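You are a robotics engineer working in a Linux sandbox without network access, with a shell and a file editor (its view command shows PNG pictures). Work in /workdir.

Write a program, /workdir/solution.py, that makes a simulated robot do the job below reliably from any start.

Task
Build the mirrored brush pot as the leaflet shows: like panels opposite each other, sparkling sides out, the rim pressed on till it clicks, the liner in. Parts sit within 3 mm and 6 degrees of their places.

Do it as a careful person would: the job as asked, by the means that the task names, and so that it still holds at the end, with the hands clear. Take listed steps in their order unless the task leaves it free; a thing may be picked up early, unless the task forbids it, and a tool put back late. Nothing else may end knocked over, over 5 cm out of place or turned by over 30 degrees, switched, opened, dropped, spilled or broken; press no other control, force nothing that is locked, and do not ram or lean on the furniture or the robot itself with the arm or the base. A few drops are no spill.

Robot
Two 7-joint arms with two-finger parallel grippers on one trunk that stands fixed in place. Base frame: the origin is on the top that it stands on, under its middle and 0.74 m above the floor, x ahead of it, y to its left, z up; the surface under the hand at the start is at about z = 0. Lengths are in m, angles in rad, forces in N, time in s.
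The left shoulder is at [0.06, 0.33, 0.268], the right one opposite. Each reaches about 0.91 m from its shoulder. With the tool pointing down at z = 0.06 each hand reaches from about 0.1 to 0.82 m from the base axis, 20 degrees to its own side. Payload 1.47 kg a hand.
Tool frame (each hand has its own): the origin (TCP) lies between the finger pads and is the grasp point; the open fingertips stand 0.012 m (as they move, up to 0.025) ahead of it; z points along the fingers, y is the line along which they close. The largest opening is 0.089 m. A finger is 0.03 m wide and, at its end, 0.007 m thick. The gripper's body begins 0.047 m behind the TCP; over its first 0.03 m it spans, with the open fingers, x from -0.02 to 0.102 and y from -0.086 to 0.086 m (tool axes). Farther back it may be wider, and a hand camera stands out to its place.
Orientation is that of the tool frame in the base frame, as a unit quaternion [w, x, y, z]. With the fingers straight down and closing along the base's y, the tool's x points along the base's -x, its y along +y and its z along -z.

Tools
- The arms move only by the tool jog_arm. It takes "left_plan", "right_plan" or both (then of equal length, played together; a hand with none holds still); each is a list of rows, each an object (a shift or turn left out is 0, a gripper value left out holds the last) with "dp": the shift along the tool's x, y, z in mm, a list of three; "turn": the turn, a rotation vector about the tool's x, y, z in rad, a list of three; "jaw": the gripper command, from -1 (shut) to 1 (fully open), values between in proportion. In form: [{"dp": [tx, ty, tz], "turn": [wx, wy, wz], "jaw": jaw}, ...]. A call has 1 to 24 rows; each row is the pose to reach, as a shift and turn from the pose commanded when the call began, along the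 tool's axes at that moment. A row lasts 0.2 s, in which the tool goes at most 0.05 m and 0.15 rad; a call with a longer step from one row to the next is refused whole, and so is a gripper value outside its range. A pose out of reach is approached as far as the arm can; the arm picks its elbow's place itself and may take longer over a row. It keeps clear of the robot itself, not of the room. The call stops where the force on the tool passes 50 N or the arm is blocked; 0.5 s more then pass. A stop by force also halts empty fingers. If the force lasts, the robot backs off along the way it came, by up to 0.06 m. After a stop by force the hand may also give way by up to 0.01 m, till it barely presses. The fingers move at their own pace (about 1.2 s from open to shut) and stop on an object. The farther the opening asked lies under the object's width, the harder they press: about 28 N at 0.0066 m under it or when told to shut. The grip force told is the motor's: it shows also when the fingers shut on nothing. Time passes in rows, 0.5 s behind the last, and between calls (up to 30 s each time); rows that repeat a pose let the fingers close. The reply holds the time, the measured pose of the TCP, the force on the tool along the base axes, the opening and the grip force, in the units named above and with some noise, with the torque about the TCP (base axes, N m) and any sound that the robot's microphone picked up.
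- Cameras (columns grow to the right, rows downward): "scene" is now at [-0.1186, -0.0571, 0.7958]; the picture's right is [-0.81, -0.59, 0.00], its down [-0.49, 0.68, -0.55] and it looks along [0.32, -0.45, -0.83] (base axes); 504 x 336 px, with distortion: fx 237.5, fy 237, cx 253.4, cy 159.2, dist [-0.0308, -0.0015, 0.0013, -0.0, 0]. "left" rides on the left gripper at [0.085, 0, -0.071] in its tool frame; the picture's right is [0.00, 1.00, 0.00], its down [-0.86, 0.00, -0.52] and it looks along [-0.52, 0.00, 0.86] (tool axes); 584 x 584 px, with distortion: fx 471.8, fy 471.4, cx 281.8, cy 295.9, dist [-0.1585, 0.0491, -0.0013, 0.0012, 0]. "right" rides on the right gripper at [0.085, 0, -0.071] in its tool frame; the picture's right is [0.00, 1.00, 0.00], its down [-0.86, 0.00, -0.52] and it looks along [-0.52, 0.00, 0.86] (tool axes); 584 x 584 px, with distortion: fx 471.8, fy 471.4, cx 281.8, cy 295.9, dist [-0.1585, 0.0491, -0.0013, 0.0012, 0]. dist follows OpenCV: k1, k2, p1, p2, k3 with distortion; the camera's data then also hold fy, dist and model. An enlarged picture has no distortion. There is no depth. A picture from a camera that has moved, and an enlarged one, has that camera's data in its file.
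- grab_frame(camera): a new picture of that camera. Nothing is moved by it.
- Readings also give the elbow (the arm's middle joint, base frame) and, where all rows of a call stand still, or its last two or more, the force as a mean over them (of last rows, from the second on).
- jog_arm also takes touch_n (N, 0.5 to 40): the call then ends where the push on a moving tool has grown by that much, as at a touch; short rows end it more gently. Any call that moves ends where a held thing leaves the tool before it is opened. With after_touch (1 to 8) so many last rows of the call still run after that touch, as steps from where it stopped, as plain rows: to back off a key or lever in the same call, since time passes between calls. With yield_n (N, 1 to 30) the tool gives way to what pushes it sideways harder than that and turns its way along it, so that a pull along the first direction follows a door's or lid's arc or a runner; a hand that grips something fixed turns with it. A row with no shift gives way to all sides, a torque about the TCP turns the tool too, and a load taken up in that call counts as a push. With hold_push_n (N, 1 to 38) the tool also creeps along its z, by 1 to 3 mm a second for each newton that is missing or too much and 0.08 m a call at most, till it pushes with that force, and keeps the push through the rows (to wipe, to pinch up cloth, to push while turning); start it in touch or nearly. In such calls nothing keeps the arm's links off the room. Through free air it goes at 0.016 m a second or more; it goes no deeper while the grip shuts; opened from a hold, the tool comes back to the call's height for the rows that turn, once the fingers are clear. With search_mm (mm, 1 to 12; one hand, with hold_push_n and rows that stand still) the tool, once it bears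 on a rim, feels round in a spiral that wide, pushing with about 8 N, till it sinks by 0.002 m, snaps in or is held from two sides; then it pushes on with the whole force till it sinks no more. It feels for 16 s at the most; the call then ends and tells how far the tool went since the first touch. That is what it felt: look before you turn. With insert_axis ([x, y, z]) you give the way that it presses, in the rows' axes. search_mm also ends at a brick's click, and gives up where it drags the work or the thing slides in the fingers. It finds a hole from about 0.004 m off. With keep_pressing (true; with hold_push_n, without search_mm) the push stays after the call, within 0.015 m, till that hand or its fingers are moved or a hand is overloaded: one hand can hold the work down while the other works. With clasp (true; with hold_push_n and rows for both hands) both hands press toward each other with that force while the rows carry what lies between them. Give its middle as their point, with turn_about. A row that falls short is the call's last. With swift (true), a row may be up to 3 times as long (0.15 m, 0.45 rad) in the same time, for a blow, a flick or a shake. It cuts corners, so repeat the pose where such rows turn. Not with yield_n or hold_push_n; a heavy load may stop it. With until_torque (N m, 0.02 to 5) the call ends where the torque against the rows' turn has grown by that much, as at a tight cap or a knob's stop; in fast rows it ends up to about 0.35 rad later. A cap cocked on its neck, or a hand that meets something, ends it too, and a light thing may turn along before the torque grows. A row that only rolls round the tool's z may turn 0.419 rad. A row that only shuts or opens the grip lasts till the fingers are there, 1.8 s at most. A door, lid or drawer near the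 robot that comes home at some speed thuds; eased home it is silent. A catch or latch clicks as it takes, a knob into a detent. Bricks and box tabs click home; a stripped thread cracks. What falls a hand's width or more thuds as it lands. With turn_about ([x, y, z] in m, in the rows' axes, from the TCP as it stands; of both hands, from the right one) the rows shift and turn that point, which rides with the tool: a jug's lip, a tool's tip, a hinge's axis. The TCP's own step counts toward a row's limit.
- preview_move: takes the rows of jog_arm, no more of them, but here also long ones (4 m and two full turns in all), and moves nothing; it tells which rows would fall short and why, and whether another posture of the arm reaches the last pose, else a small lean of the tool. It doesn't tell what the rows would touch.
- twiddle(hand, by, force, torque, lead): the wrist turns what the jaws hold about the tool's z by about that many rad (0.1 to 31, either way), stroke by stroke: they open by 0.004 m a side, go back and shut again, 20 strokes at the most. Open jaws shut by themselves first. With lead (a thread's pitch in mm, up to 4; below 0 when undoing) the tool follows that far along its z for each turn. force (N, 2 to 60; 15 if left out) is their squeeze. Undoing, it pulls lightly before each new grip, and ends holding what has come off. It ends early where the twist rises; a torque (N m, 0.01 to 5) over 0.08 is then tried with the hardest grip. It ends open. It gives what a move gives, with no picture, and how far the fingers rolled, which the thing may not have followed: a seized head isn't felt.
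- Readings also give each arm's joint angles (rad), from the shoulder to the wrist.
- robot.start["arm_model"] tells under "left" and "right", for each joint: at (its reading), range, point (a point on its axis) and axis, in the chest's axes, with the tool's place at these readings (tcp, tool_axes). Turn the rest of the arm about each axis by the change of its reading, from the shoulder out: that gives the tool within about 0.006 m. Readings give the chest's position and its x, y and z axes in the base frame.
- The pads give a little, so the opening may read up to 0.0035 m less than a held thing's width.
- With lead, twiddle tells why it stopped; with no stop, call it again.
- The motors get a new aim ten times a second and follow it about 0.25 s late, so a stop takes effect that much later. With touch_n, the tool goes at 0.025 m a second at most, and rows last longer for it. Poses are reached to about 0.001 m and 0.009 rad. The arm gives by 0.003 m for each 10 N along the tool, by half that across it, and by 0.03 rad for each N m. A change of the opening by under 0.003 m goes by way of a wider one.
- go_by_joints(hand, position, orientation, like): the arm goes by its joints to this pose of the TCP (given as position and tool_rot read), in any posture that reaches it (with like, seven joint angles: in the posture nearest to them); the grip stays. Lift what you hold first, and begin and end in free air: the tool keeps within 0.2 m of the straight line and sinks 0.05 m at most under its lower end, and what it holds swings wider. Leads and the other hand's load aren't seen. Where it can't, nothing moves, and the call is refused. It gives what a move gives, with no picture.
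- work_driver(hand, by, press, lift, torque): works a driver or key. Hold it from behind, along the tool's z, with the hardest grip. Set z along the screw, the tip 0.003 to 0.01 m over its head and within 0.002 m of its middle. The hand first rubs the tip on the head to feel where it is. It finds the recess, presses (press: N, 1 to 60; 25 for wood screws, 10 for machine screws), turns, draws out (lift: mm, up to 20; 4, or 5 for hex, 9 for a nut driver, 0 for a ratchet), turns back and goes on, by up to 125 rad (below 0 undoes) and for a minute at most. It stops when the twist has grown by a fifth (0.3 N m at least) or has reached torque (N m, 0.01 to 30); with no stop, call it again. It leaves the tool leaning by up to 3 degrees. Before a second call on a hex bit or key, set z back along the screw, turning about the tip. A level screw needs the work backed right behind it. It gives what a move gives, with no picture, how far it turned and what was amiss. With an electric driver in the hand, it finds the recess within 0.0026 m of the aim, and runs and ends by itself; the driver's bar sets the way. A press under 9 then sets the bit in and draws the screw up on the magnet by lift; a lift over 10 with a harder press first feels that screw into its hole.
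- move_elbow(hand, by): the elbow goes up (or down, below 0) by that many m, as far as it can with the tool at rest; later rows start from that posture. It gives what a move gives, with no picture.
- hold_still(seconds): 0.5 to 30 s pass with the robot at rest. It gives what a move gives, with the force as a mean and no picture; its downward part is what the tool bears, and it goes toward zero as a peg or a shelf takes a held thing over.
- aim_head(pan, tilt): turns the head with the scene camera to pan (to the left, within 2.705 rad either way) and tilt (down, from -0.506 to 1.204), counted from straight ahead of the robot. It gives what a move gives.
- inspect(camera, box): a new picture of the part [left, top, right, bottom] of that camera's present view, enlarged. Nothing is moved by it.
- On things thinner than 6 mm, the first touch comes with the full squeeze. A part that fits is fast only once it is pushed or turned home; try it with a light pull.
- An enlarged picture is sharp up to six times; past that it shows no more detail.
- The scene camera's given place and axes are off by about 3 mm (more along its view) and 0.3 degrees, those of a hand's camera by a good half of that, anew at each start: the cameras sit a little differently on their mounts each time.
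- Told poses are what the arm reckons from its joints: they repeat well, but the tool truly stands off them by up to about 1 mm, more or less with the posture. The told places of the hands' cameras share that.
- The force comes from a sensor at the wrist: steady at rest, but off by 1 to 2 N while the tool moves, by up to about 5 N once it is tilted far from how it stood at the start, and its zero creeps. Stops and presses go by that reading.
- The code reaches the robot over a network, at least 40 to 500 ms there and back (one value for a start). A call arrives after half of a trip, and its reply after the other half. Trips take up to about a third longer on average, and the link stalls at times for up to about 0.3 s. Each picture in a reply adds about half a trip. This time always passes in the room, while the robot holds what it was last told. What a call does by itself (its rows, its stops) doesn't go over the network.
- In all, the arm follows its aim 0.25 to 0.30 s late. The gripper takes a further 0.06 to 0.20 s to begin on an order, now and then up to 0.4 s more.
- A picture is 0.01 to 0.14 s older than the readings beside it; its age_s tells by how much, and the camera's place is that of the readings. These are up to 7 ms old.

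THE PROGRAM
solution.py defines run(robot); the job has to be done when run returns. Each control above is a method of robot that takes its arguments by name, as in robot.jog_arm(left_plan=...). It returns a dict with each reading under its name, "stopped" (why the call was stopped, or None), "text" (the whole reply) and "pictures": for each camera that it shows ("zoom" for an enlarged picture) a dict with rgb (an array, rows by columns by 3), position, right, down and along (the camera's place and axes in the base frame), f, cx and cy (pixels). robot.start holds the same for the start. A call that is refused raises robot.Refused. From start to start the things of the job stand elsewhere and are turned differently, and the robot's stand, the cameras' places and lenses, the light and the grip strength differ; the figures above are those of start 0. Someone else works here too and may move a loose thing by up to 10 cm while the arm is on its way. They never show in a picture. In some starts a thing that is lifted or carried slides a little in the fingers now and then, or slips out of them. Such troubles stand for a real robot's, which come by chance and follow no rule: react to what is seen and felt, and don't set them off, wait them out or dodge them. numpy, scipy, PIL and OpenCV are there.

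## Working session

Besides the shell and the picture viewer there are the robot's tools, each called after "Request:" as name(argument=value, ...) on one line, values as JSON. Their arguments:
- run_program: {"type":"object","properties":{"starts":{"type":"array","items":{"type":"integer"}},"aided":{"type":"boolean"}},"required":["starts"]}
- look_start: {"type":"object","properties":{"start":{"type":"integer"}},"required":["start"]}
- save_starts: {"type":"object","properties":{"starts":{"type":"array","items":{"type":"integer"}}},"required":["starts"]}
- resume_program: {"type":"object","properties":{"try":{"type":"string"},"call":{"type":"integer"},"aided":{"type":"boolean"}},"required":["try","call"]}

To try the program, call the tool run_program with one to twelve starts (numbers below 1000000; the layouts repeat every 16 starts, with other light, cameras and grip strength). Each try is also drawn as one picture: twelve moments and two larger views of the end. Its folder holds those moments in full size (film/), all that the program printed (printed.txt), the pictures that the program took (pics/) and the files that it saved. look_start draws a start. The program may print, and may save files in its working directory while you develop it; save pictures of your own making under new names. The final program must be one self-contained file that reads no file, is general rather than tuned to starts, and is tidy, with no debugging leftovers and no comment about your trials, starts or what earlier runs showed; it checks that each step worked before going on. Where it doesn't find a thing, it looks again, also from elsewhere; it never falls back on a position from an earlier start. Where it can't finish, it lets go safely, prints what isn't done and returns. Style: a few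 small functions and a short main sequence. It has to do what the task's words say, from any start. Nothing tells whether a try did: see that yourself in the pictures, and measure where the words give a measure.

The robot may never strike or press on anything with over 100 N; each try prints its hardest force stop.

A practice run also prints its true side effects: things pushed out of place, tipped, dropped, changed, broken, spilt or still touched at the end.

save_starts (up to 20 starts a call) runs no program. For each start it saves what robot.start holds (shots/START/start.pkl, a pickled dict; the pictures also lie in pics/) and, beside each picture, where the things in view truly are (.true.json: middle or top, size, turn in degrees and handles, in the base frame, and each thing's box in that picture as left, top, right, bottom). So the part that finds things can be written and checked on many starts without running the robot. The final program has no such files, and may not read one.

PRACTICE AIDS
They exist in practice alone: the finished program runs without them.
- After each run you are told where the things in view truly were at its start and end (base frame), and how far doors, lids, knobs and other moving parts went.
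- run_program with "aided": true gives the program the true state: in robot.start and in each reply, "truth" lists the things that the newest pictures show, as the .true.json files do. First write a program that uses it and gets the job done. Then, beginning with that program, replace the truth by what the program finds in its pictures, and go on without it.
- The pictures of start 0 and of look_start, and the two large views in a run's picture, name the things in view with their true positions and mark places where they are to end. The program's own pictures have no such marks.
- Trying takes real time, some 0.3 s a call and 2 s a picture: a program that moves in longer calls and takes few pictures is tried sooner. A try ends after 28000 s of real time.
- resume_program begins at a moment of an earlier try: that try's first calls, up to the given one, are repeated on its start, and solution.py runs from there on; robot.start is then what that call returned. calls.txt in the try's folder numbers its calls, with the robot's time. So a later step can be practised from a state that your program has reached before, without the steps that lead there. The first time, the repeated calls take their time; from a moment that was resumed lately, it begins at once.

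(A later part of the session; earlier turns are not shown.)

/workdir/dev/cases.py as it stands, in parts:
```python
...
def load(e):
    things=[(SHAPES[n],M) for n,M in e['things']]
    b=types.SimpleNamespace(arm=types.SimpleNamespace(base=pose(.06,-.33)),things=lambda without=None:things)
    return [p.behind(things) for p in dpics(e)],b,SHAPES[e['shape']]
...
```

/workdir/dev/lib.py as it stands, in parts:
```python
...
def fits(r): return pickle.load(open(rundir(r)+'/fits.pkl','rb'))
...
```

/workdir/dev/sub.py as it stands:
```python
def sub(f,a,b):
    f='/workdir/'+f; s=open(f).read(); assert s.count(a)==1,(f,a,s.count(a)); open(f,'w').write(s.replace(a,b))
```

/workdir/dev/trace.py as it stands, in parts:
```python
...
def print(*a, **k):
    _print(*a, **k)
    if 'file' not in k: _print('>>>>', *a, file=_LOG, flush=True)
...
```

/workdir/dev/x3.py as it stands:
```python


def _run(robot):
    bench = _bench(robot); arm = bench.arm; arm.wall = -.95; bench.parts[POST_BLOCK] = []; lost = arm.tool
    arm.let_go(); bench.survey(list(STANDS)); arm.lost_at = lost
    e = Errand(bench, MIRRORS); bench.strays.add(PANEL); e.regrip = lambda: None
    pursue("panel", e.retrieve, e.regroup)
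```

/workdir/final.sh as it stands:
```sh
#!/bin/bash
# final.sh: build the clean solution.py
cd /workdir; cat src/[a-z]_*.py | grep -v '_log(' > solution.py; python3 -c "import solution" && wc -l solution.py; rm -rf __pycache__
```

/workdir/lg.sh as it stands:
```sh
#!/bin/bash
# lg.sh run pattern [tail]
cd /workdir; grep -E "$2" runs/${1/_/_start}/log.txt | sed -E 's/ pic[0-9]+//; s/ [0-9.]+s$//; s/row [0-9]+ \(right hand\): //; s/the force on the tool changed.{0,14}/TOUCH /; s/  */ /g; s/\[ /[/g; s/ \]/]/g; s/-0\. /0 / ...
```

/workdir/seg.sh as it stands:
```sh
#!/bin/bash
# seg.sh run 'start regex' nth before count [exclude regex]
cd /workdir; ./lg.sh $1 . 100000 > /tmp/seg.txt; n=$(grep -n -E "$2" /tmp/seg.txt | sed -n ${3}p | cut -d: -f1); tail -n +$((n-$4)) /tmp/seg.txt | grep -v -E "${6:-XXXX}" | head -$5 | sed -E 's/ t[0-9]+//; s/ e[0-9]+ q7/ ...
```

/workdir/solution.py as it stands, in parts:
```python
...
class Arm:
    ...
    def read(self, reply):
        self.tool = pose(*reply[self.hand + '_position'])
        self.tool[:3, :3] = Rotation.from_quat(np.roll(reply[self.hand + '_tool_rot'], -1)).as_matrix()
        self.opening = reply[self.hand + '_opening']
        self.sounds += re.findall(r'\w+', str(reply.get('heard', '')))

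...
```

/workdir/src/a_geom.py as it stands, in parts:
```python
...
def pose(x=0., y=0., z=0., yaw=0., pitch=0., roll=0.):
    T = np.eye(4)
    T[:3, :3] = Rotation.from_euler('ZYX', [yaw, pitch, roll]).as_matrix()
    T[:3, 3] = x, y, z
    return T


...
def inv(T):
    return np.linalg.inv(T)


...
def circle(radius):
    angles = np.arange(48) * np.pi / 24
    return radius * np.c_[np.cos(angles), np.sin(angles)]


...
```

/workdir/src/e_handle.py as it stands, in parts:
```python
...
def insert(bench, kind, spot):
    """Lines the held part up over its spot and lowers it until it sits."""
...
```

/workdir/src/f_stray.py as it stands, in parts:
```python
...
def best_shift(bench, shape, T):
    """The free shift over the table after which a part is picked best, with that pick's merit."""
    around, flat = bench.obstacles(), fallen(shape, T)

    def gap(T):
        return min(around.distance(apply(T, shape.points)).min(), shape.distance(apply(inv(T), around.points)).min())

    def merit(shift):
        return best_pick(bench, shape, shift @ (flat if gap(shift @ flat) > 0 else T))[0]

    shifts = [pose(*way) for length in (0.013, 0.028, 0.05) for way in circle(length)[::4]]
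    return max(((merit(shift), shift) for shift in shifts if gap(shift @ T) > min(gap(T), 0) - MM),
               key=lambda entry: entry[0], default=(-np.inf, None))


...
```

```bash
cd /workdir && ./seg.sh 048_67 '^loosen' 1 0 10 | cut -c1-200; ./seg.sh 049_64 '^loosen' 2 0 10 | cut -c1-200;  python3 - <<'EOF'
import pickle
for r in '048_start67','049_start64':
    F=pickle.load(open('/workdir/runs/%s/fits.pkl'%r,'rb')); last=None
    for i,f in enumerate(F):
        if 'anyhow' in f['who']:
            t=[(t['centre'],t['yaw'],t['tilt'],t['foot_top_z']) for t in f['data']['truth'] if 'r panel' in t['name'] and t['tilt']>10]
            if t!=last: print(r,i,t)
            last=t
EOF
```

```text
loosen -0.081 0.068 [28 0]
38 command<move [339.2 -249.2 320.6] F [0.6 -0.5 0.6] o88.7 g0 q -1.45 
39 command<swing [400.2 -314.1 319.9] F [-0.1 -0.3 0.5] o88.7 g0 q -1.41 
40 command<grip [400.6 -314.2 320] F [0.3 -0.7 0.8] o0.0 g22 q -1.41 
41 command<move [400.6 -313.7 164.6] F [0.6 -0.8 1] o0.0 g22 q -1.44 
42 command<move [346.9 -307 38.3] F [0.8 -0.7 1.4] o0.0 g22 q -1.46 TOUCH 
43 command<move [370.8 -306.4 28.5] F [0.8 -1.1 0.8] o0.0 g22 q -1.46 
44 command<move [372 -306.1 31] F [0.6 -0.8 0.8] o0.0 g22 q -1.46 
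45 command<grip [371.3 -306.5 31.9] F [-0.4 -0.7 1.9] o88.4 g0 q -1.45 
46 command<grip [374.4 -306.6 33.6] F [3.5 -1.6 5.1] o67.9 g2 q -1.45 
loosen -0.087 0.066 [-25 -43.3]
90 command<move [257.4 -403.2 320.7] F [-0.1 1.3 1.7] o88.7 g0 q 2.71 
91 command<swing [183.2 -573.3 320] F [-0.5 -1.4 -1] o88.7 g0 q 1.66 
92 command<grip [183.6 -573.2 319.6] F [0 -1.4 -1.1] o0.0 g22 q 1.66 
93 command<move [183.7 -572.9 167.5] F [-0.2 -1.3 -1.1] o0.0 g21 q 1.55 
94 command<move [200.5 -496.6 43.3] F [0.2 -1.4 0] o0.0 g22 q 1.49 TOUCH 
95 command<move [177.3 -527.8 26] F [1.4 1.4 6] o0.0 g22 q 1.40 
96 command<move [177 -529.9 26.9] F [-0.1 -1.1 -1.1] o0.0 g22 q 1.40 
97 command<grip [177 -530.1 28] F [-0.1 -0.2 1.5] o88.3 g0 q 1.41 
98 command<grip [177.5 -531.5 28.8] F [0.3 -2.4 1.7] o68.8 g1 q 1.41 
048_start67 0 [([0.34, -0.268, 0.014], 171.0, 90, [0.0, 0.028])]
048_start67 12 [([0.339, -0.268, 0.002], 174.0, 90, [0.0, 0.004])]
049_start64 0 [([0.237, -0.471, 0.016], -68.0, 90, [0.0, 0.033])]
049_start64 9 [([0.224, -0.477, 0.017], -74.0, 90, [0.0, 0.034])]
049_start64 18 [([0.223, -0.478, 0.017], -74.0, 90, [0.0, 0.033])]
049_start64 26 [([0.221, -0.482, 0.016], -78.0, 90, [0.0, 0.032])]
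049_start64 30 [([0.223, -0.485, 0.015], -77.0, 90, [0.0, 0.03])]
049_start64 38 [([0.201, -0.524, 0.002], -80.0, 90, [0.0, 0.004])]
```

```bash
cd /workdir && python3 - <<'EOF'
import sys; sys.path.insert(0,'dev')
from sub import sub
sub('src/f_stray.py', """    shifts = [pose(*way) for length in (0.013, 0.028, 0.05) for way in circle(length)[::4]]
""", """    ways = [way for way in circle(1)[::3] if way @ (T @ inv(flat))[:2, 2] < 0.19]  # downhill the fingertips only skid
    shifts = [pose(*way * length) for way, length in product(ways, (0.013, 0.028, 0.05))]
""")
EOF
./mk.sh dev/res.py dev/trace.py dev/x3.py
```

```text
1596 solution.py
```

Request:
resume_program(try="047_start67", call=200, aided=true)

```text
start 67: the program ran to its end; ended at 582 s after 96 calls; force stops 0; side effects: pot panel2 is still touched; picture: runs/050_start67/film.png
truly, at the start (base frame, m): stone pot foot middle [0.22, -0.302, 0.012], turned -105.0 degrees; grooved post middle [0.161, -0.13, 0.079], turned 178.0 degrees; crushed mirror panel middle [0.257, -0.468, 0.064], turned -86.0 degrees; grooved post middle [0.158, -0.188, 0.079], turned 178.0 degrees; glitter panel middle [0.261, -0.562, 0.064], turned -86.0 degrees; grooved post middle [0.219, -0.132, 0.079], turned 178.0 degrees; crushed mirror panel middle [0.309, -0.464, 0.064], turned -86.0 degrees; grooved post middle [0.216, -0.19, 0.079], turned 178.0 degrees; glitter panel middle [0.313, -0.558, 0.064], turned -86.0 degrees; square pot rim middle [0.147, -0.009, 0.009], turned 105.0 degrees; brush pot leaflet middle [0.526, -0.322, 0.133], turned -102.0 degrees; panel block middle [0.285, -0.513, 0.017], turned -86.0 degrees; braced canvas middle [0.27, 0.145, 0.008], turned 0.0 degrees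; post block middle [0.188, -0.16, 0.012], turned -92.0 degrees; short frame moulding middle [0.275, 0.266, 0.011], turned 180.0 degrees
truly, at the end (base frame, m): stone pot foot middle [0.237, -0.303, 0.012], turned -110.0 degrees; grooved post middle [0.191, -0.325, 0.079], turned -20.0 degrees; crushed mirror panel middle [0.271, -0.316, 0.078], turned 70.0 degrees; grooved post middle [0.283, -0.282, 0.079], turned 160.0 degrees; grooved post middle [0.258, -0.35, 0.079], turned 70.0 degrees; crushed mirror panel middle [0.367, -0.266, 0.04], turned 165.0 degrees; grooved post middle [0.215, -0.257, 0.079], turned -110.0 degrees; teal pot liner middle [0.159, -0.591, 0.068], turned 152.0 degrees; square pot rim middle [0.147, -0.009, 0.009], turned 105.0 degrees; brush pot leaflet middle [0.526, -0.322, 0.133], turned -102.0 degrees; post block middle [0.188, -0.16, 0.012], turned -92.0 degrees; panel block middle [0.285, -0.513, 0.017], turned -85.0 degrees; short frame moulding middle [0.275, 0.344, 0.011], turned 180.0 degrees; short frame moulding middle [0.275, 0.266, 0.011], turned 180.0 degrees; braced canvas middle [0.27, 0.145, 0.008], turned 0.0 degrees; picture frame leaflet middle [0.569, 0.57, 0.133], turned -90.0 degrees
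 po1-1 [0 0] t0 | pa01 [1 0] t0 | po-11 [1 0] t0 | po11 [1 0] t0 | po-1-1 [0 0] t0
VERDICT 5 parts, worst mm/deg [1. 0.]
```

Request:
resume_program(try="047_start64", call=201, aided=true)

```text
start 64: the program ran to its end; ended at 781 s after 196 calls; force stops 0; side effects: pot panel2 is still touched; picture: runs/051_start64/film.png
truly, at the start (base frame, m): stone pot foot middle [0.213, -0.393, 0.012], turned 106.0 degrees; grooved post middle [0.194, -0.213, 0.079], turned 177.0 degrees; crushed mirror panel middle [0.289, -0.536, 0.064], turned -107.0 degrees; grooved post middle [0.191, -0.271, 0.079], turned 177.0 degrees; glitter panel middle [0.258, -0.625, 0.064], turned -107.0 degrees; grooved post middle [0.252, -0.216, 0.079], turned 177.0 degrees; crushed mirror panel middle [0.338, -0.551, 0.064], turned -107.0 degrees; grooved post middle [0.249, -0.274, 0.079], turned 177.0 degrees; glitter panel middle [0.308, -0.64, 0.064], turned -107.0 degrees; teal pot liner middle [0.113, -0.635, 0.068], turned -17.0 degrees; square pot rim middle [0.081, -0.177, 0.009], turned -176.0 degrees; braced canvas middle [0.27, 0.045, 0.008], turned 0.0 degrees; panel block middle [0.298, -0.588, 0.017], turned -107.0 degrees; short frame moulding middle [0.275, 0.166, 0.011], turned 180.0 degrees; post block middle [0.221, -0.244, 0.012], turned -93.0 degrees; brush pot leaflet middle [0.545, -0.362, 0.133], turned -91.0 degrees
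truly, at the end (base frame, m): stone pot foot middle [0.232, -0.39, 0.012], turned 112.0 degrees; grooved post middle [0.212, -0.437, 0.079], turned 24.0 degrees; crushed mirror panel middle [0.245, -0.424, 0.078], turned 21.0 degrees; grooved post middle [0.279, -0.41, 0.079], turned 112.0 degrees; glitter panel middle [0.26, -0.625, 0.064], turned -107.0 degrees; grooved post middle [0.185, -0.371, 0.079], turned -68.0 degrees; crushed mirror panel middle [0.212, -0.494, 0.041], turned -73.0 degrees; grooved post middle [0.252, -0.344, 0.079], turned -158.0 degrees; glitter panel middle [0.308, -0.64, 0.064], turned -107.0 degrees; square pot rim middle [0.081, -0.177, 0.009], turned -176.0 degrees; panel block middle [0.298, -0.588, 0.017], turned -107.0 degrees; post block middle [0.221, -0.244, 0.012], turned -93.0 degrees; picture frame leaflet middle [0.569, 0.47, 0.133], turned -90.0 degrees; short frame moulding middle [0.275, 0.244, 0.011], turned 180.0 degrees; brush pot leaflet middle [0.545, -0.362, 0.133], turned -91.0 degrees; short frame moulding middle [0.275, 0.166, 0.011], turned 180.0 degrees
 po-11 [0 0] t0 | pa-10 [ 0 -1] t0 | po-1-1 [0 0] t0 | po11 [0 0] t0 | po1-1 [0 0] t0
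panel: the fingers missed the part
VERDICT 5 parts, worst mm/deg [0.6 2. ]
```

```bash
cd /workdir && for r in 050_67 051_64; do ./lg.sh $r '^picks|^loosen|>>>>' | cut -c1-120; done
```

```text
>>>> po1-1 [0 0] t0 | pa01 [1 0] t0 | po-11 [1 0] t0 | po11 [1 0] t0 | po-1-1 [0 0] t0
picks -0.079 0.062 0.02 -1 [0.27, 0.3, 0.03, 0.41]
loosen -0.079 0.068 [10.7 25.9]
picks 0.068 0.062 0.03 8 [0.26, 0.32, 0.02, 0.02]
>>>> VERDICT 5 parts, worst mm/deg [1 0]
>>>> po-11 [0 0] t0 | pa-10 [0 -1] t0 | po-1-1 [0 0] t0 | po11 [0 0] t0 | po1-1 [0 0] t0
picks -0.133 0.062 0.02 -12 [-0.83, 0.22, 0.03, 0.49]
loosen -0.133 0.066 [-35.4 -35.4]
picks -0.074 0.062 0.021 0 [-0.89, 0.21, 0.03, 0.46]
loosen -0.074 0.068 [-35.4 -35.4]
picks -0.045 0.062 0.022 10 [-0.98, 0.21, 0.03, 0.42]
>>>> panel: the fingers missed the part
picks 0.009 0.062 0.03 -2 [-0.99, 0.21, 0.02, 0.02]
>>>> VERDICT 5 parts, worst mm/deg [0.6 2]
```

```bash
cd /workdir && ./final.sh && awk 'length>120' solution.py; grep -nE "_log|truth|open\(|start [0-9]" solution.py; python3 - <<'EOF'
import ast,re
src=open('/workdir/solution.py').read(); tree=ast.parse(src)
names=[n.name for n in ast.walk(tree) if isinstance(n,(ast.FunctionDef,ast.ClassDef))]+[t.id for n in tree.body if isinstance(n,ast.Assign) for x in n.targets for t in ast.walk(x) if isinstance(t,ast.Name)]
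print('unused:',[n for n in names if len(re.findall(r'\b%s\b'%n,src))<2])
print('longest:',sorted(((n.end_lineno-n.lineno+1,n.name) for n in ast.walk(tree) if isinstance(n,ast.FunctionDef)),reverse=True)[:5])
EOF
cp solution.py dev/final_v2.py; md5sum solution.py
```

```text
1465 solution.py
unused: []
longest: [(24, 'retrieve'), (22, 'candidates'), (21, 'triangulate'), (20, 'search'), (20, 'make_room')]
c40969d5262461ce5d2ee5df5fe67789  solution.py
```

Request:
run_program(starts=[200,201,202,203,204,205,206,207,208,209,210,211])

```text
start 200: the program ran to its end; ended at 488 s after 286 calls; force stops 0; side effects: none; picture: runs/052_start200/film.png
truly, at the start (base frame, m): stone pot foot middle [0.244, -0.448, 0.012], turned -168.0 degrees; crushed mirror panel middle [0.251, -0.6, 0.064], turned -67.0 degrees; glitter panel middle [0.285, -0.688, 0.064], turned -67.0 degrees; grooved post middle [0.251, -0.268, 0.079], turned 175.0 degrees; crushed mirror panel middle [0.299, -0.58, 0.064], turned -67.0 degrees; grooved post middle [0.246, -0.325, 0.079], turned 175.0 degrees; glitter panel middle [0.333, -0.667, 0.064], turned -67.0 degrees; teal pot liner middle [0.083, -0.465, 0.068], turned 142.0 degrees; square pot rim middle [0.201, -0.155, 0.009], turned -151.0 degrees; braced canvas middle [0.27, -0.005, 0.008], turned 0.0 degrees; short frame moulding middle [0.275, 0.117, 0.011], turned -180.0 degrees; short frame moulding middle [0.275, 0.195, 0.011], turned -180.0 degrees; panel block middle [0.292, -0.634, 0.017], turned -67.0 degrees; brush pot leaflet middle [0.53, -0.373, 0.133], turned -86.0 degrees; post block middle [0.219, -0.294, 0.012], turned -95.0 degrees
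truly, at the end (base frame, m): stone pot foot middle [0.243, -0.448, 0.012], turned -168.0 degrees; crushed mirror panel middle [0.279, -0.441, 0.078], turned 102.0 degrees; grooved post middle [0.286, -0.476, 0.079], turned 101.0 degrees; glitter panel middle [0.236, -0.413, 0.078], turned -168.0 degrees; grooved post middle [0.215, -0.49, 0.079], turned 11.0 degrees; crushed mirror panel middle [0.208, -0.455, 0.078], turned -78.0 degrees; grooved post middle [0.201, -0.42, 0.079], turned -79.0 degrees; glitter panel middle [0.25, -0.483, 0.078], turned 12.0 degrees; teal pot liner middle [0.244, -0.448, 0.092], turned -23.0 degrees; square pot rim middle [0.243, -0.448, 0.143], turned 101.0 degrees; picture frame leaflet middle [0.569, 0.42, 0.133], turned -90.0 degrees; panel block middle [0.292, -0.634, 0.017], turned -67.0 degrees; short frame moulding middle [0.275, 0.195, 0.011], turned -180.0 degrees; brush pot leaflet middle [0.53, -0.373, 0.133], turned -86.0 degrees; short frame moulding middle [0.275, 0.117, 0.011], turned -180.0 degrees; post block middle [0.219, -0.294, 0.012], turned -95.0 degrees
The pot is built.

start 201: the program ran to its end; ended at 670 s after 405 calls; force stops 0; side effects: none; picture: runs/052_start201/film.png
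truly, at the start (base frame, m): stone pot foot middle [0.228, -0.343, 0.012], turned 66.0 degrees; grooved post middle [0.206, -0.169, 0.079], turned 180.0 degrees; crushed mirror panel middle [0.231, -0.501, 0.064], turned -78.0 degrees; grooved post middle [0.206, -0.227, 0.079], turned 180.0 degrees; glitter panel middle [0.247, -0.593, 0.064], turned -78.0 degrees; grooved post middle [0.264, -0.169, 0.079], turned 180.0 degrees; crushed mirror panel middle [0.282, -0.49, 0.064], turned -78.0 degrees; grooved post middle [0.264, -0.227, 0.079], turned 180.0 degrees; glitter panel middle [0.298, -0.583, 0.064], turned -78.0 degrees; teal pot liner middle [0.055, -0.513, 0.068], turned 124.0 degrees; square pot rim middle [0.206, -0.071, 0.009], turned 18.0 degrees; panel block middle [0.264, -0.542, 0.017], turned -78.0 degrees; post block middle [0.235, -0.198, 0.012], turned -90.0 degrees; braced canvas middle [0.27, 0.095, 0.008], turned 0.0 degrees
truly, at the end (base frame, m): stone pot foot middle [0.238, -0.345, 0.012], turned 62.0 degrees; grooved post middle [0.19, -0.36, 0.079], turned -28.0 degrees; crushed mirror panel middle [0.256, -0.314, 0.078], turned 152.0 degrees; grooved post middle [0.253, -0.394, 0.079], turned 62.0 degrees; glitter panel middle [0.27, -0.363, 0.078], turned 61.0 degrees; grooved post middle [0.224, -0.297, 0.079], turned -118.0 degrees; crushed mirror panel middle [0.222, -0.377, 0.078], turned -28.0 degrees; grooved post middle [0.287, -0.331, 0.079], turned 151.0 degrees; glitter panel middle [0.207, -0.329, 0.078], turned -119.0 degrees; teal pot liner middle [0.239, -0.346, 0.092], turned 95.0 degrees; square pot rim middle [0.238, -0.345, 0.143], turned -28.0 degrees; panel block middle [0.264, -0.542, 0.017], turned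 -78.0 degrees; short frame moulding middle [0.275, 0.295, 0.011], turned -180.0 degrees; brush pot leaflet middle [0.514, -0.488, 0.133], turned -74.0 degrees; short frame moulding middle [0.275, 0.217, 0.011], turned -180.0 degrees; picture frame leaflet middle [0.569, 0.52, 0.133], turned -90.0 degrees
mirror panel: it slipped out of the fingers
The pot is built.

start 202: the program ran to its end; ended at 436 s after 281 calls; force stops 0; side effects: none; picture: runs/052_start202/film.png
truly, at the start (base frame, m): stone pot foot middle [0.258, -0.48, 0.012], turned -89.0 degrees; grooved post middle [0.024, -0.45, 0.079], turned -163.0 degrees; crushed mirror panel middle [0.176, -0.607, 0.064], turned -93.0 degrees; grooved post middle [0.041, -0.505, 0.079], turned -163.0 degrees; glitter panel middle [0.168, -0.7, 0.064], turned -93.0 degrees; crushed mirror panel middle [0.228, -0.61, 0.064], turned -93.0 degrees; grooved post middle [0.097, -0.489, 0.079], turned -163.0 degrees; glitter panel middle [0.22, -0.703, 0.064], turned -93.0 degrees; teal pot liner middle [0.16, -0.849, 0.068], turned -78.0 degrees; square pot rim middle [0.06, -0.206, 0.009], turned -155.0 degrees; braced canvas middle [0.22, -0.055, 0.008], turned 0.0 degrees; panel block middle [0.198, -0.655, 0.017], turned -93.0 degrees; short frame moulding middle [0.225, 0.066, 0.011], turned 180.0 degrees; short frame moulding middle [0.225, 0.144, 0.011], turned 180.0 degrees; post block middle [0.061, -0.469, 0.012], turned -73.0 degrees
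truly, at the end (base frame, m): stone pot foot middle [0.258, -0.48, 0.012], turned -89.0 degrees; grooved post middle [0.294, -0.444, 0.079], turned -179.0 degrees; crushed mirror panel middle [0.223, -0.48, 0.078], turned -89.0 degrees; grooved post middle [0.295, -0.516, 0.079], turned 91.0 degrees; glitter panel middle [0.259, -0.516, 0.078], turned 1.0 degrees; crushed mirror panel middle [0.294, -0.479, 0.078], turned 90.0 degrees; grooved post middle [0.223, -0.517, 0.079], turned 1.0 degrees; glitter panel middle [0.258, -0.444, 0.078], turned -179.0 degrees; teal pot liner middle [0.258, -0.48, 0.092], turned 98.0 degrees; square pot rim middle [0.258, -0.48, 0.143], turned -179.0 degrees; picture frame leaflet middle [0.519, 0.37, 0.133], turned -90.0 degrees; brush pot leaflet middle [0.487, -0.452, 0.133], turned -90.0 degrees; panel block middle [0.198, -0.655, 0.017], turned -93.0 degrees; post block middle [0.061, -0.469, 0.012], turned -73.0 degrees; short frame moulding middle [0.225, 0.144, 0.011], turned 180.0 degrees
The pot is built.

start 203: the program ran to its end; ended at 690 s after 417 calls; force stops 0; side effects: none; picture: runs/052_start203/film.png
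truly, at the start (base frame, m): stone pot foot middle [0.187, -0.389, 0.012], turned 86.0 degrees; grooved post middle [0.269, -0.221, 0.079], turned 176.0 degrees; crushed mirror panel middle [0.1, -0.537, 0.064], turned -118.0 degrees; grooved post middle [0.266, -0.279, 0.079], turned 176.0 degrees; glitter panel middle [0.053, -0.619, 0.064], turned -118.0 degrees; grooved post middle [0.327, -0.225, 0.079], turned 176.0 degrees; crushed mirror panel middle [0.146, -0.562, 0.064], turned -118.0 degrees; grooved post middle [0.323, -0.283, 0.079], turned 176.0 degrees; glitter panel middle [0.099, -0.643, 0.064], turned -118.0 degrees; teal pot liner middle [0.262, -0.63, 0.068], turned 1.0 degrees; square pot rim middle [0.208, -0.107, 0.009], turned 93.0 degrees; braced canvas middle [0.27, 0.045, 0.008], turned 0.0 degrees; panel block middle [0.099, -0.59, 0.017], turned -118.0 degrees; short frame moulding middle [0.275, 0.167, 0.011], turned -180.0 degrees; post block middle [0.296, -0.252, 0.012], turned -94.0 degrees; short frame moulding middle [0.275, 0.245, 0.011], turned -180.0 degrees
truly, at the end (base frame, m): stone pot foot middle [0.226, -0.396, 0.012], turned 93.0 degrees; grooved post middle [0.26, -0.359, 0.079], turned -177.0 degrees; crushed mirror panel middle [0.225, -0.361, 0.078], turned -178.0 degrees; grooved post middle [0.191, -0.434, 0.079], turned 2.0 degrees; glitter panel middle [0.189, -0.398, 0.078], turned -87.0 degrees; crushed mirror panel middle [0.228, -0.432, 0.078], turned 3.0 degrees; grooved post middle [0.264, -0.431, 0.079], turned 93.0 degrees; glitter panel middle [0.262, -0.394, 0.078], turned 93.0 degrees; teal pot liner middle [0.226, -0.395, 0.092], turned 8.0 degrees; square pot rim middle [0.226, -0.396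, 0.143], turned -88.0 degrees; brush pot leaflet middle [0.504, -0.461, 0.133], turned -98.0 degrees; picture frame leaflet middle [0.569, 0.47, 0.133], turned -90.0 degrees; short frame moulding middle [0.275, 0.245, 0.011], turned -180.0 degrees; panel block middle [0.1, -0.59, 0.017], turned -118.0 degrees; short frame moulding middle [0.275, 0.167, 0.011], turned -180.0 degrees
rim: it slipped out of the fingers
rim: the fingers met something on their way
The pot is built.

start 204: the program ran to its end; ended at 503 s after 275 calls; force stops 0; side effects: none; picture: runs/052_start204/film.png
truly, at the start (base frame, m): stone pot foot middle [0.263, -0.439, 0.012], turned -77.0 degrees; grooved post middle [0.237, -0.259, 0.079], turned 170.0 degrees; crushed mirror panel middle [0.166, -0.624, 0.064], turned -73.0 degrees; grooved post middle [0.227, -0.316, 0.079], turned 170.0 degrees; glitter panel middle [0.191, -0.715, 0.064], turned -73.0 degrees; grooved post middle [0.294, -0.269, 0.079], turned 170.0 degrees; crushed mirror panel middle [0.216, -0.608, 0.064], turned -73.0 degrees; grooved post middle [0.284, -0.326, 0.079], turned 170.0 degrees; glitter panel middle [0.241, -0.699, 0.064], turned -73.0 degrees; teal pot liner middle [0.111, -0.487, 0.068], turned -170.0 degrees; square pot rim middle [0.147, -0.155, 0.009], turned -85.0 degrees; panel block middle [0.203, -0.661, 0.017], turned -73.0 degrees; braced canvas middle [0.27, -0.005, 0.008], turned 0.0 degrees; short frame moulding middle [0.275, 0.117, 0.011], turned -180.0 degrees; post block middle [0.26, -0.293, 0.012], turned -100.0 degrees; short frame moulding middle [0.275, 0.195, 0.011], turned -180.0 degrees
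truly, at the end (base frame, m): stone pot foot middle [0.263, -0.439, 0.012], turned -77.0 degrees; grooved post middle [0.306, -0.467, 0.079], turned 102.0 degrees; crushed mirror panel middle [0.298, -0.431, 0.078], turned 103.0 degrees; grooved post middle [0.29, -0.396, 0.079], turned -167.0 degrees; glitter panel middle [0.255, -0.404, 0.078], turned -167.0 degrees; grooved post middle [0.236, -0.483, 0.079], turned 12.0 degrees; crushed mirror panel middle [0.228, -0.448, 0.078], turned -77.0 degrees; glitter panel middle [0.272, -0.475, 0.078], turned 13.0 degrees; teal pot liner middle [0.262, -0.44, 0.092], turned 114.0 degrees; square pot rim middle [0.263, -0.439, 0.143], turned -167.0 degrees; picture frame leaflet middle [0.569, 0.42, 0.133], turned -90.0 degrees; brush pot leaflet middle [0.516, -0.487, 0.133], turned -72.0 degrees; panel block middle [0.203, -0.661, 0.017], turned -73.0 degrees; short frame moulding middle [0.275, 0.195, 0.011], turned -180.0 degrees; short frame moulding middle [0.275, 0.117, 0.011], turned -180.0 degrees; post block middle [0.26, -0.293, 0.012], turned -100.0 degrees
The pot is built.

start 205: the program ran to its end; ended at 771 s after 402 calls; force stops 0; side effects: none; picture: runs/052_start205/film.png
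truly, at the start (base frame, m): stone pot foot middle [0.255, -0.458, 0.012], turned -9.0 degrees; grooved post middle [0.254, -0.273, 0.079], turned -179.0 degrees; crushed mirror panel middle [0.277, -0.602, 0.064], turned -93.0 degrees; grooved post middle [0.255, -0.331, 0.079], turned -179.0 degrees; glitter panel middle [0.269, -0.695, 0.064], turned -93.0 degrees; grooved post middle [0.312, -0.272, 0.079], turned -179.0 degrees; crushed mirror panel middle [0.329, -0.604, 0.064], turned -93.0 degrees; grooved post middle [0.313, -0.33, 0.079], turned -179.0 degrees; glitter panel middle [0.321, -0.698, 0.064], turned -93.0 degrees; teal pot liner middle [0.201, -0.739, 0.068], turned -173.0 degrees; square pot rim middle [0.084, -0.16, 0.009], turned -151.0 degrees; braced canvas middle [0.27, -0.005, 0.008], turned 0.0 degrees; post block middle [0.284, -0.301, 0.012], turned -89.0 degrees; panel block middle [0.299, -0.65, 0.017], turned -93.0 degrees; brush pot leaflet middle [0.507, -0.464, 0.133], turned -100.0 degrees
truly, at the end (base frame, m): stone pot foot middle [0.255, -0.457, 0.012], turned -9.0 degrees; grooved post middle [0.284, -0.499, 0.079], turned 81.0 degrees; crushed mirror panel middle [0.248, -0.493, 0.078], turned -10.0 degrees; grooved post middle [0.296, -0.428, 0.079], turned 170.0 degrees; glitter panel middle [0.29, -0.463, 0.078], turned 81.0 degrees; grooved post middle [0.213, -0.487, 0.079], turned -9.0 degrees; crushed mirror panel middle [0.261, -0.423, 0.078], turned 171.0 degrees; grooved post middle [0.225, -0.416, 0.079], turned -99.0 degrees; glitter panel middle [0.22, -0.453, 0.078], turned -100.0 degrees; teal pot liner middle [0.255, -0.457, 0.092], turned -3.0 degrees; square pot rim middle [0.255, -0.457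, 0.143], turned 171.0 degrees; picture frame leaflet middle [0.569, 0.42, 0.133], turned -90.0 degrees; panel block middle [0.299, -0.65, 0.017], turned -93.0 degrees; brush pot leaflet middle [0.507, -0.464, 0.133], turned -100.0 degrees; short frame moulding middle [0.275, 0.195, 0.011], turned -180.0 degrees; short frame moulding middle [0.275, 0.117, 0.011], turned -180.0 degrees
rim: it slipped out of the fingers
rim: the fingers missed the part
The pot is built.

start 206: the program ran to its end; ended at 527 s after 307 calls; force stops 0; side effects: none; picture: runs/052_start206/film.png
truly, at the start (base frame, m): stone pot foot middle [0.187, -0.403, 0.012], turned 80.0 degrees; crushed mirror panel middle [0.255, -0.541, 0.064], turned -97.0 degrees; grooved post middle [0.201, -0.292, 0.079], turned 178.0 degrees; glitter panel middle [0.24, -0.634, 0.064], turned -97.0 degrees; grooved post middle [0.261, -0.235, 0.079], turned 178.0 degrees; crushed mirror panel middle [0.307, -0.547, 0.064], turned -97.0 degrees; grooved post middle [0.259, -0.293, 0.079], turned 178.0 degrees; glitter panel middle [0.292, -0.64, 0.064], turned -97.0 degrees; teal pot liner middle [0.051, -0.507, 0.068], turned 46.0 degrees; square pot rim middle [0.414, -0.121, 0.009], turned 129.0 degrees; braced canvas middle [0.27, 0.045, 0.008], turned 0.0 degrees; panel block middle [0.274, -0.591, 0.017], turned -97.0 degrees; post block middle [0.231, -0.264, 0.012], turned -92.0 degrees; short frame moulding middle [0.275, 0.166, 0.011], turned 180.0 degrees; brush pot leaflet middle [0.54, -0.467, 0.133], turned -75.0 degrees
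truly, at the end (base frame, m): stone pot foot middle [0.222, -0.412, 0.012], turned 87.0 degrees; grooved post middle [0.256, -0.45, 0.079], turned 87.0 degrees; crushed mirror panel middle [0.221, -0.448, 0.078], turned -3.0 degrees; grooved post middle [0.26, -0.378, 0.079], turned 177.0 degrees; glitter panel middle [0.186, -0.41, 0.078], turned -93.0 degrees; grooved post middle [0.188, -0.374, 0.079], turned -93.0 degrees; crushed mirror panel middle [0.225, -0.376, 0.078], turned 177.0 degrees; grooved post middle [0.184, -0.446, 0.079], turned -3.0 degrees; glitter panel middle [0.258, -0.414, 0.078], turned 87.0 degrees; teal pot liner middle [0.223, -0.412, 0.092], turned -139.0 degrees; square pot rim middle [0.222, -0.412, 0.143], turned -93.0 degrees; panel block middle [0.274, -0.591, 0.017], turned -97.0 degrees; picture frame leaflet middle [0.569, 0.47, 0.133], turned -90.0 degrees; short frame moulding middle [0.275, 0.244, 0.011], turned 180.0 degrees; brush pot leaflet middle [0.54, -0.467, 0.133], turned -75.0 degrees; short frame moulding middle [0.275, 0.166, 0.011], turned 180.0 degrees
The pot is built.

start 207: the program ran to its end; ended at 529 s after 325 calls; force stops 0; side effects: none; picture: runs/052_start207/film.png
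truly, at the start (base frame, m): stone pot foot middle [0.221, -0.262, 0.012], turned 85.0 degrees; grooved post middle [0.099, -0.08, 0.079], turned -174.0 degrees; crushed mirror panel middle [0.263, -0.397, 0.064], turned -78.0 degrees; grooved post middle [0.105, -0.137, 0.079], turned -174.0 degrees; glitter panel middle [0.279, -0.489, 0.064], turned -78.0 degrees; grooved post middle [0.157, -0.074, 0.079], turned -174.0 degrees; crushed mirror panel middle [0.314, -0.386, 0.064], turned -78.0 degrees; grooved post middle [0.163, -0.132, 0.079], turned -174.0 degrees; glitter panel middle [0.33, -0.479, 0.064], turned -78.0 degrees; teal pot liner middle [0.142, -0.433, 0.068], turned 130.0 degrees; square pot rim middle [0.361, 0.023, 0.009], turned 6.0 degrees; brush pot leaflet middle [0.547, -0.238, 0.133], turned -89.0 degrees; braced canvas middle [0.27, 0.195, 0.008], turned 0.0 degrees; panel block middle [0.296, -0.438, 0.017], turned -78.0 degrees
truly, at the end (base frame, m): stone pot foot middle [0.221, -0.262, 0.012], turned 85.0 degrees; grooved post middle [0.189, -0.223, 0.079], turned -95.0 degrees; crushed mirror panel middle [0.224, -0.226, 0.078], turned 174.0 degrees; grooved post middle [0.253, -0.301, 0.079], turned 85.0 degrees; glitter panel middle [0.185, -0.258, 0.078], turned -96.0 degrees; grooved post middle [0.26, -0.229, 0.079], turned 174.0 degrees; crushed mirror panel middle [0.218, -0.297, 0.078], turned -5.0 degrees; grooved post middle [0.182, -0.294, 0.079], turned -5.0 degrees; glitter panel middle [0.256, -0.265, 0.078], turned 84.0 degrees; teal pot liner middle [0.22, -0.261, 0.092], turned -54.0 degrees; square pot rim middle [0.221, -0.261, 0.143], turned 84.0 degrees; panel block middle [0.296, -0.438, 0.017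], turned -78.0 degrees; braced canvas middle [0.27, 0.195, 0.008], turned 0.0 degrees
post: it slipped out of the fingers
The pot is built.

start 208: the program ran to its end; ended at 528 s after 305 calls; force stops 0; side effects: none; picture: runs/052_start208/film.png
truly, at the start (base frame, m): stone pot foot middle [0.213, -0.393, 0.012], turned 106.0 degrees; grooved post middle [0.194, -0.213, 0.079], turned 177.0 degrees; crushed mirror panel middle [0.289, -0.536, 0.064], turned -107.0 degrees; grooved post middle [0.191, -0.271, 0.079], turned 177.0 degrees; glitter panel middle [0.259, -0.625, 0.064], turned -107.0 degrees; grooved post middle [0.252, -0.216, 0.079], turned 177.0 degrees; crushed mirror panel middle [0.339, -0.551, 0.064], turned -107.0 degrees; grooved post middle [0.249, -0.274, 0.079], turned 177.0 degrees; glitter panel middle [0.308, -0.64, 0.064], turned -107.0 degrees; teal pot liner middle [0.113, -0.635, 0.068], turned -17.0 degrees; square pot rim middle [0.082, -0.177, 0.009], turned -176.0 degrees; braced canvas middle [0.27, 0.045, 0.008], turned 0.0 degrees; short frame moulding middle [0.275, 0.167, 0.011], turned -180.0 degrees; brush pot leaflet middle [0.545, -0.362, 0.133], turned -91.0 degrees; panel block middle [0.299, -0.588, 0.017], turned -107.0 degrees; post block middle [0.221, -0.244, 0.012], turned -93.0 degrees
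truly, at the end (base frame, m): stone pot foot middle [0.23, -0.391, 0.012], turned 111.0 degrees; grooved post middle [0.277, -0.412, 0.079], turned 112.0 degrees; crushed mirror panel middle [0.218, -0.358, 0.078], turned -159.0 degrees; grooved post middle [0.21, -0.438, 0.079], turned 20.0 degrees; grooved post middle [0.184, -0.371, 0.079], turned -68.0 degrees; crushed mirror panel middle [0.243, -0.425, 0.078], turned 21.0 degrees; grooved post middle [0.25, -0.345, 0.079], turned -159.0 degrees; glitter panel middle [0.197, -0.405, 0.078], turned -68.0 degrees; teal pot liner middle [0.231, -0.391, 0.092], turned -175.0 degrees; square pot rim middle [0.23, -0.391, 0.143], turned 22.0 degrees; panel block middle [0.299, -0.588, 0.017], turned -107.0 degrees; picture frame leaflet middle [0.569, 0.47, 0.133], turned -90.0 degrees; short frame moulding middle [0.275, 0.245, 0.011], turned -180.0 degrees; short frame moulding middle [0.275, 0.167, 0.011], turned -180.0 degrees; brush pot leaflet middle [0.545, -0.362, 0.133], turned -91.0 degrees
The pot is built.

start 209: the program ran to its end; ended at 564 s after 286 calls; force stops 0; side effects: none; picture: runs/052_start209/film.png
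truly, at the start (base frame, m): stone pot foot middle [0.206, -0.226, 0.012], turned -87.0 degrees; grooved post middle [0.116, -0.051, 0.079], turned -178.0 degrees; crushed mirror panel middle [0.226, -0.379, 0.064], turned -62.0 degrees; grooved post middle [0.118, -0.109, 0.079], turned -178.0 degrees; glitter panel middle [0.268, -0.463, 0.064], turned -62.0 degrees; grooved post middle [0.174, -0.049, 0.079], turned -178.0 degrees; crushed mirror panel middle [0.272, -0.354, 0.064], turned -62.0 degrees; grooved post middle [0.176, -0.107, 0.079], turned -178.0 degrees; glitter panel middle [0.314, -0.438, 0.064], turned -62.0 degrees; square pot rim middle [0.36, -0.019, 0.009], turned -113.0 degrees; brush pot leaflet middle [0.525, -0.368, 0.133], turned -96.0 degrees; panel block middle [0.27, -0.409, 0.017], turned -62.0 degrees; braced canvas middle [0.27, 0.195, 0.008], turned 0.0 degrees; post block middle [0.146, -0.079, 0.012], turned -88.0 degrees
truly, at the end (base frame, m): stone pot foot middle [0.206, -0.226, 0.012], turned -87.0 degrees; grooved post middle [0.24, -0.189, 0.079], turned -177.0 degrees; crushed mirror panel middle [0.204, -0.191, 0.078], turned -177.0 degrees; grooved post middle [0.243, -0.261, 0.079], turned 93.0 degrees; glitter panel middle [0.241, -0.226, 0.078], turned 93.0 degrees; grooved post middle [0.168, -0.192, 0.079], turned -88.0 degrees; crushed mirror panel middle [0.207, -0.262, 0.078], turned 2.0 degrees; grooved post middle [0.171, -0.264, 0.079], turned 2.0 degrees; glitter panel middle [0.17, -0.228, 0.078], turned -88.0 degrees; teal pot liner middle [0.206, -0.227, 0.092], turned -116.0 degrees; square pot rim middle [0.206, -0.226, 0.143], turned 2.0 degrees; panel block middle [0.27, -0.408, 0.017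], turned -62.0 degrees; braced canvas middle [0.27, 0.195, 0.008], turned 0.0 degrees; brush pot leaflet middle [0.525, -0.368, 0.133], turned -96.0 degrees
The pot is built.

start 210: the program ran to its end; ended at 536 s after 306 calls; force stops 0; side effects: none; picture: runs/052_start210/film.png
truly, at the start (base frame, m): stone pot foot middle [0.197, -0.33, 0.012], turned -94.0 degrees; grooved post middle [0.206, -0.169, 0.079], turned 180.0 degrees; crushed mirror panel middle [0.136, -0.54, 0.064], turned -68.0 degrees; grooved post middle [0.206, -0.227, 0.079], turned 180.0 degrees; glitter panel middle [0.168, -0.629, 0.064], turned -68.0 degrees; grooved post middle [0.264, -0.169, 0.079], turned 180.0 degrees; crushed mirror panel middle [0.184, -0.521, 0.064], turned -68.0 degrees; grooved post middle [0.264, -0.227, 0.079], turned 180.0 degrees; glitter panel middle [0.217, -0.609, 0.064], turned -68.0 degrees; teal pot liner middle [0.318, -0.53, 0.068], turned 175.0 degrees; square pot rim middle [0.111, -0.137, 0.009], turned 81.0 degrees; brush pot leaflet middle [0.528, -0.343, 0.133], turned -80.0 degrees; braced canvas middle [0.27, 0.095, 0.008], turned 0.0 degrees; post block middle [0.235, -0.198, 0.012], turned -90.0 degrees; panel block middle [0.176, -0.575, 0.017], turned -68.0 degrees; short frame moulding middle [0.275, 0.216, 0.011], turned 180.0 degrees
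truly, at the end (base frame, m): stone pot foot middle [0.235, -0.328, 0.012], turned -100.0 degrees; crushed mirror panel middle [0.2, -0.321, 0.078], turned -100.0 degrees; grooved post middle [0.264, -0.37, 0.079], turned 80.0 degrees; glitter panel middle [0.242, -0.293, 0.078], turned 170.0 degrees; grooved post middle [0.194, -0.357, 0.079], turned -11.0 degrees; crushed mirror panel middle [0.271, -0.335, 0.078], turned 80.0 degrees; grooved post middle [0.277, -0.299, 0.079], turned 170.0 degrees; glitter panel middle [0.229, -0.363, 0.078], turned -10.0 degrees; teal pot liner middle [0.235, -0.328, 0.092], turned 75.0 degrees; square pot rim middle [0.235, -0.328, 0.143], turned -10.0 degrees; panel block middle [0.176, -0.575, 0.017], turned -68.0 degrees; short frame moulding middle [0.275, 0.294, 0.011], turned 180.0 degrees; short frame moulding middle [0.275, 0.216, 0.011], turned 180.0 degrees; picture frame leaflet middle [0.569, 0.52, 0.133], turned -90.0 degrees; brush pot leaflet middle [0.528, -0.343, 0.133], turned -80.0 degrees
The pot is built.

start 211: the program ran to its end; ended at 529 s after 306 calls; force stops 0; side effects: none; picture: runs/052_start211/film.png
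truly, at the start (base frame, m): stone pot foot middle [0.22, -0.302, 0.012], turned -105.0 degrees; grooved post middle [0.161, -0.13, 0.079], turned 178.0 degrees; crushed mirror panel middle [0.257, -0.468, 0.064], turned -86.0 degrees; grooved post middle [0.158, -0.188, 0.079], turned 178.0 degrees; glitter panel middle [0.261, -0.562, 0.064], turned -86.0 degrees; grooved post middle [0.219, -0.132, 0.079], turned 178.0 degrees; crushed mirror panel middle [0.309, -0.464, 0.064], turned -86.0 degrees; grooved post middle [0.216, -0.19, 0.079], turned 178.0 degrees; glitter panel middle [0.313, -0.558, 0.064], turned -86.0 degrees; teal pot liner middle [0.159, -0.591, 0.068], turned 152.0 degrees; square pot rim middle [0.147, -0.009, 0.009], turned 105.0 degrees; brush pot leaflet middle [0.526, -0.322, 0.133], turned -102.0 degrees; braced canvas middle [0.27, 0.145, 0.008], turned 0.0 degrees; post block middle [0.188, -0.16, 0.012], turned -92.0 degrees; panel block middle [0.285, -0.513, 0.017], turned -86.0 degrees; short frame moulding middle [0.275, 0.266, 0.011], turned 180.0 degrees
truly, at the end (base frame, m): stone pot foot middle [0.236, -0.303, 0.012], turned -110.0 degrees; grooved post middle [0.215, -0.258, 0.079], turned -110.0 degrees; crushed mirror panel middle [0.224, -0.337, 0.078], turned -20.0 degrees; grooved post middle [0.258, -0.35, 0.079], turned 70.0 degrees; glitter panel middle [0.203, -0.292, 0.078], turned -110.0 degrees; grooved post middle [0.19, -0.325, 0.079], turned -20.0 degrees; grooved post middle [0.282, -0.282, 0.079], turned 160.0 degrees; glitter panel middle [0.27, -0.316, 0.078], turned 70.0 degrees; teal pot liner middle [0.236, -0.304, 0.092], turned -47.0 degrees; square pot rim middle [0.236, -0.303, 0.143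], turned -110.0 degrees; panel block middle [0.285, -0.513, 0.017], turned -86.0 degrees; short frame moulding middle [0.275, 0.344, 0.011], turned 180.0 degrees; short frame moulding middle [0.275, 0.266, 0.011], turned 180.0 degrees; braced canvas middle [0.27, 0.145, 0.008], turned 0.0 degrees; picture frame leaflet middle [0.569, 0.57, 0.133], turned -90.0 degrees; brush pot leaflet middle [0.526, -0.322, 0.133], turned -102.0 degrees
The pot is built.
```

```bash
cd /workdir; ls runs/052_start200 runs/052_start200/film | tr '\n' ' '; ls runs/052_start200/pics | tail -4; cat dev/last.py; python3 -c "
from PIL import Image; import glob
print([Image.open(f).size for f in sorted(glob.glob('runs/052_start200/film/*'))[-3:] if f.endswith(('png','jpg'))])"
```

```text
runs/052_start200: calls.txt film film.png pics printed.txt solution.py  runs/052_start200/film: 00_0s.png 01_23s.png 02_52s.png 03_75s.png 04_99s.png 05_124s.png 06_155s.png 07_201s.png 08_254s.png 09_321s.png 10_401s.png 11_488s.png 321_zoom.json
321_zoom.png
322_zoom.json
322_zoom.png
import sys,glob
from PIL import Image
# last.py run n size | run a,b,c size
d='/workdir/runs/'+sys.argv[1].replace('_','_start'); s=int(sys.argv[3])
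fs=sorted(glob.glob(d+'/pics/*.png'),key=lambda f:int(f.split('/')[-1].split('_')[0]))
fs=[f for k in sys.argv[2].split(',') if k for f in fs if int(f.split('/')[-1].split('_')[0])==int(k)] if ',' in sys.argv[2] else fs[-int(sys.argv[2]):]
W=Image.new('RGB',(s*len(fs),s))
for i,f in enumerate(fs): W.paste(Image.open(f).resize((s,s)).rotate(180),(s*i,0))
W.save('/tmp/v.png')
[(640, 400), (640, 400), (640, 400)]
```

```bash
cd /workdir && python3 - <<'EOF'
import glob
from PIL import Image, ImageDraw
s=300; W=Image.new('RGB',(s*4,s*3))
for k,n in enumerate(range(200,212)):
    fs=sorted(glob.glob('runs/052_start%d/pics/*.png'%n),key=lambda f:int(f.split('/')[-1].split('_')[0]))
    # the last picture before the rim is fetched shows all posts and panels; take the one ~ before the rim's
    im=Image.open(fs[-2]).resize((s,s)).rotate(180); ImageDraw.Draw(im).text((4,4),str(n),fill=(255,0,0))
    W.paste(im,(s*(k%4),s*(k//4)))
W.save('/tmp/ends.png')
EOF
```

```text
(no output)
```

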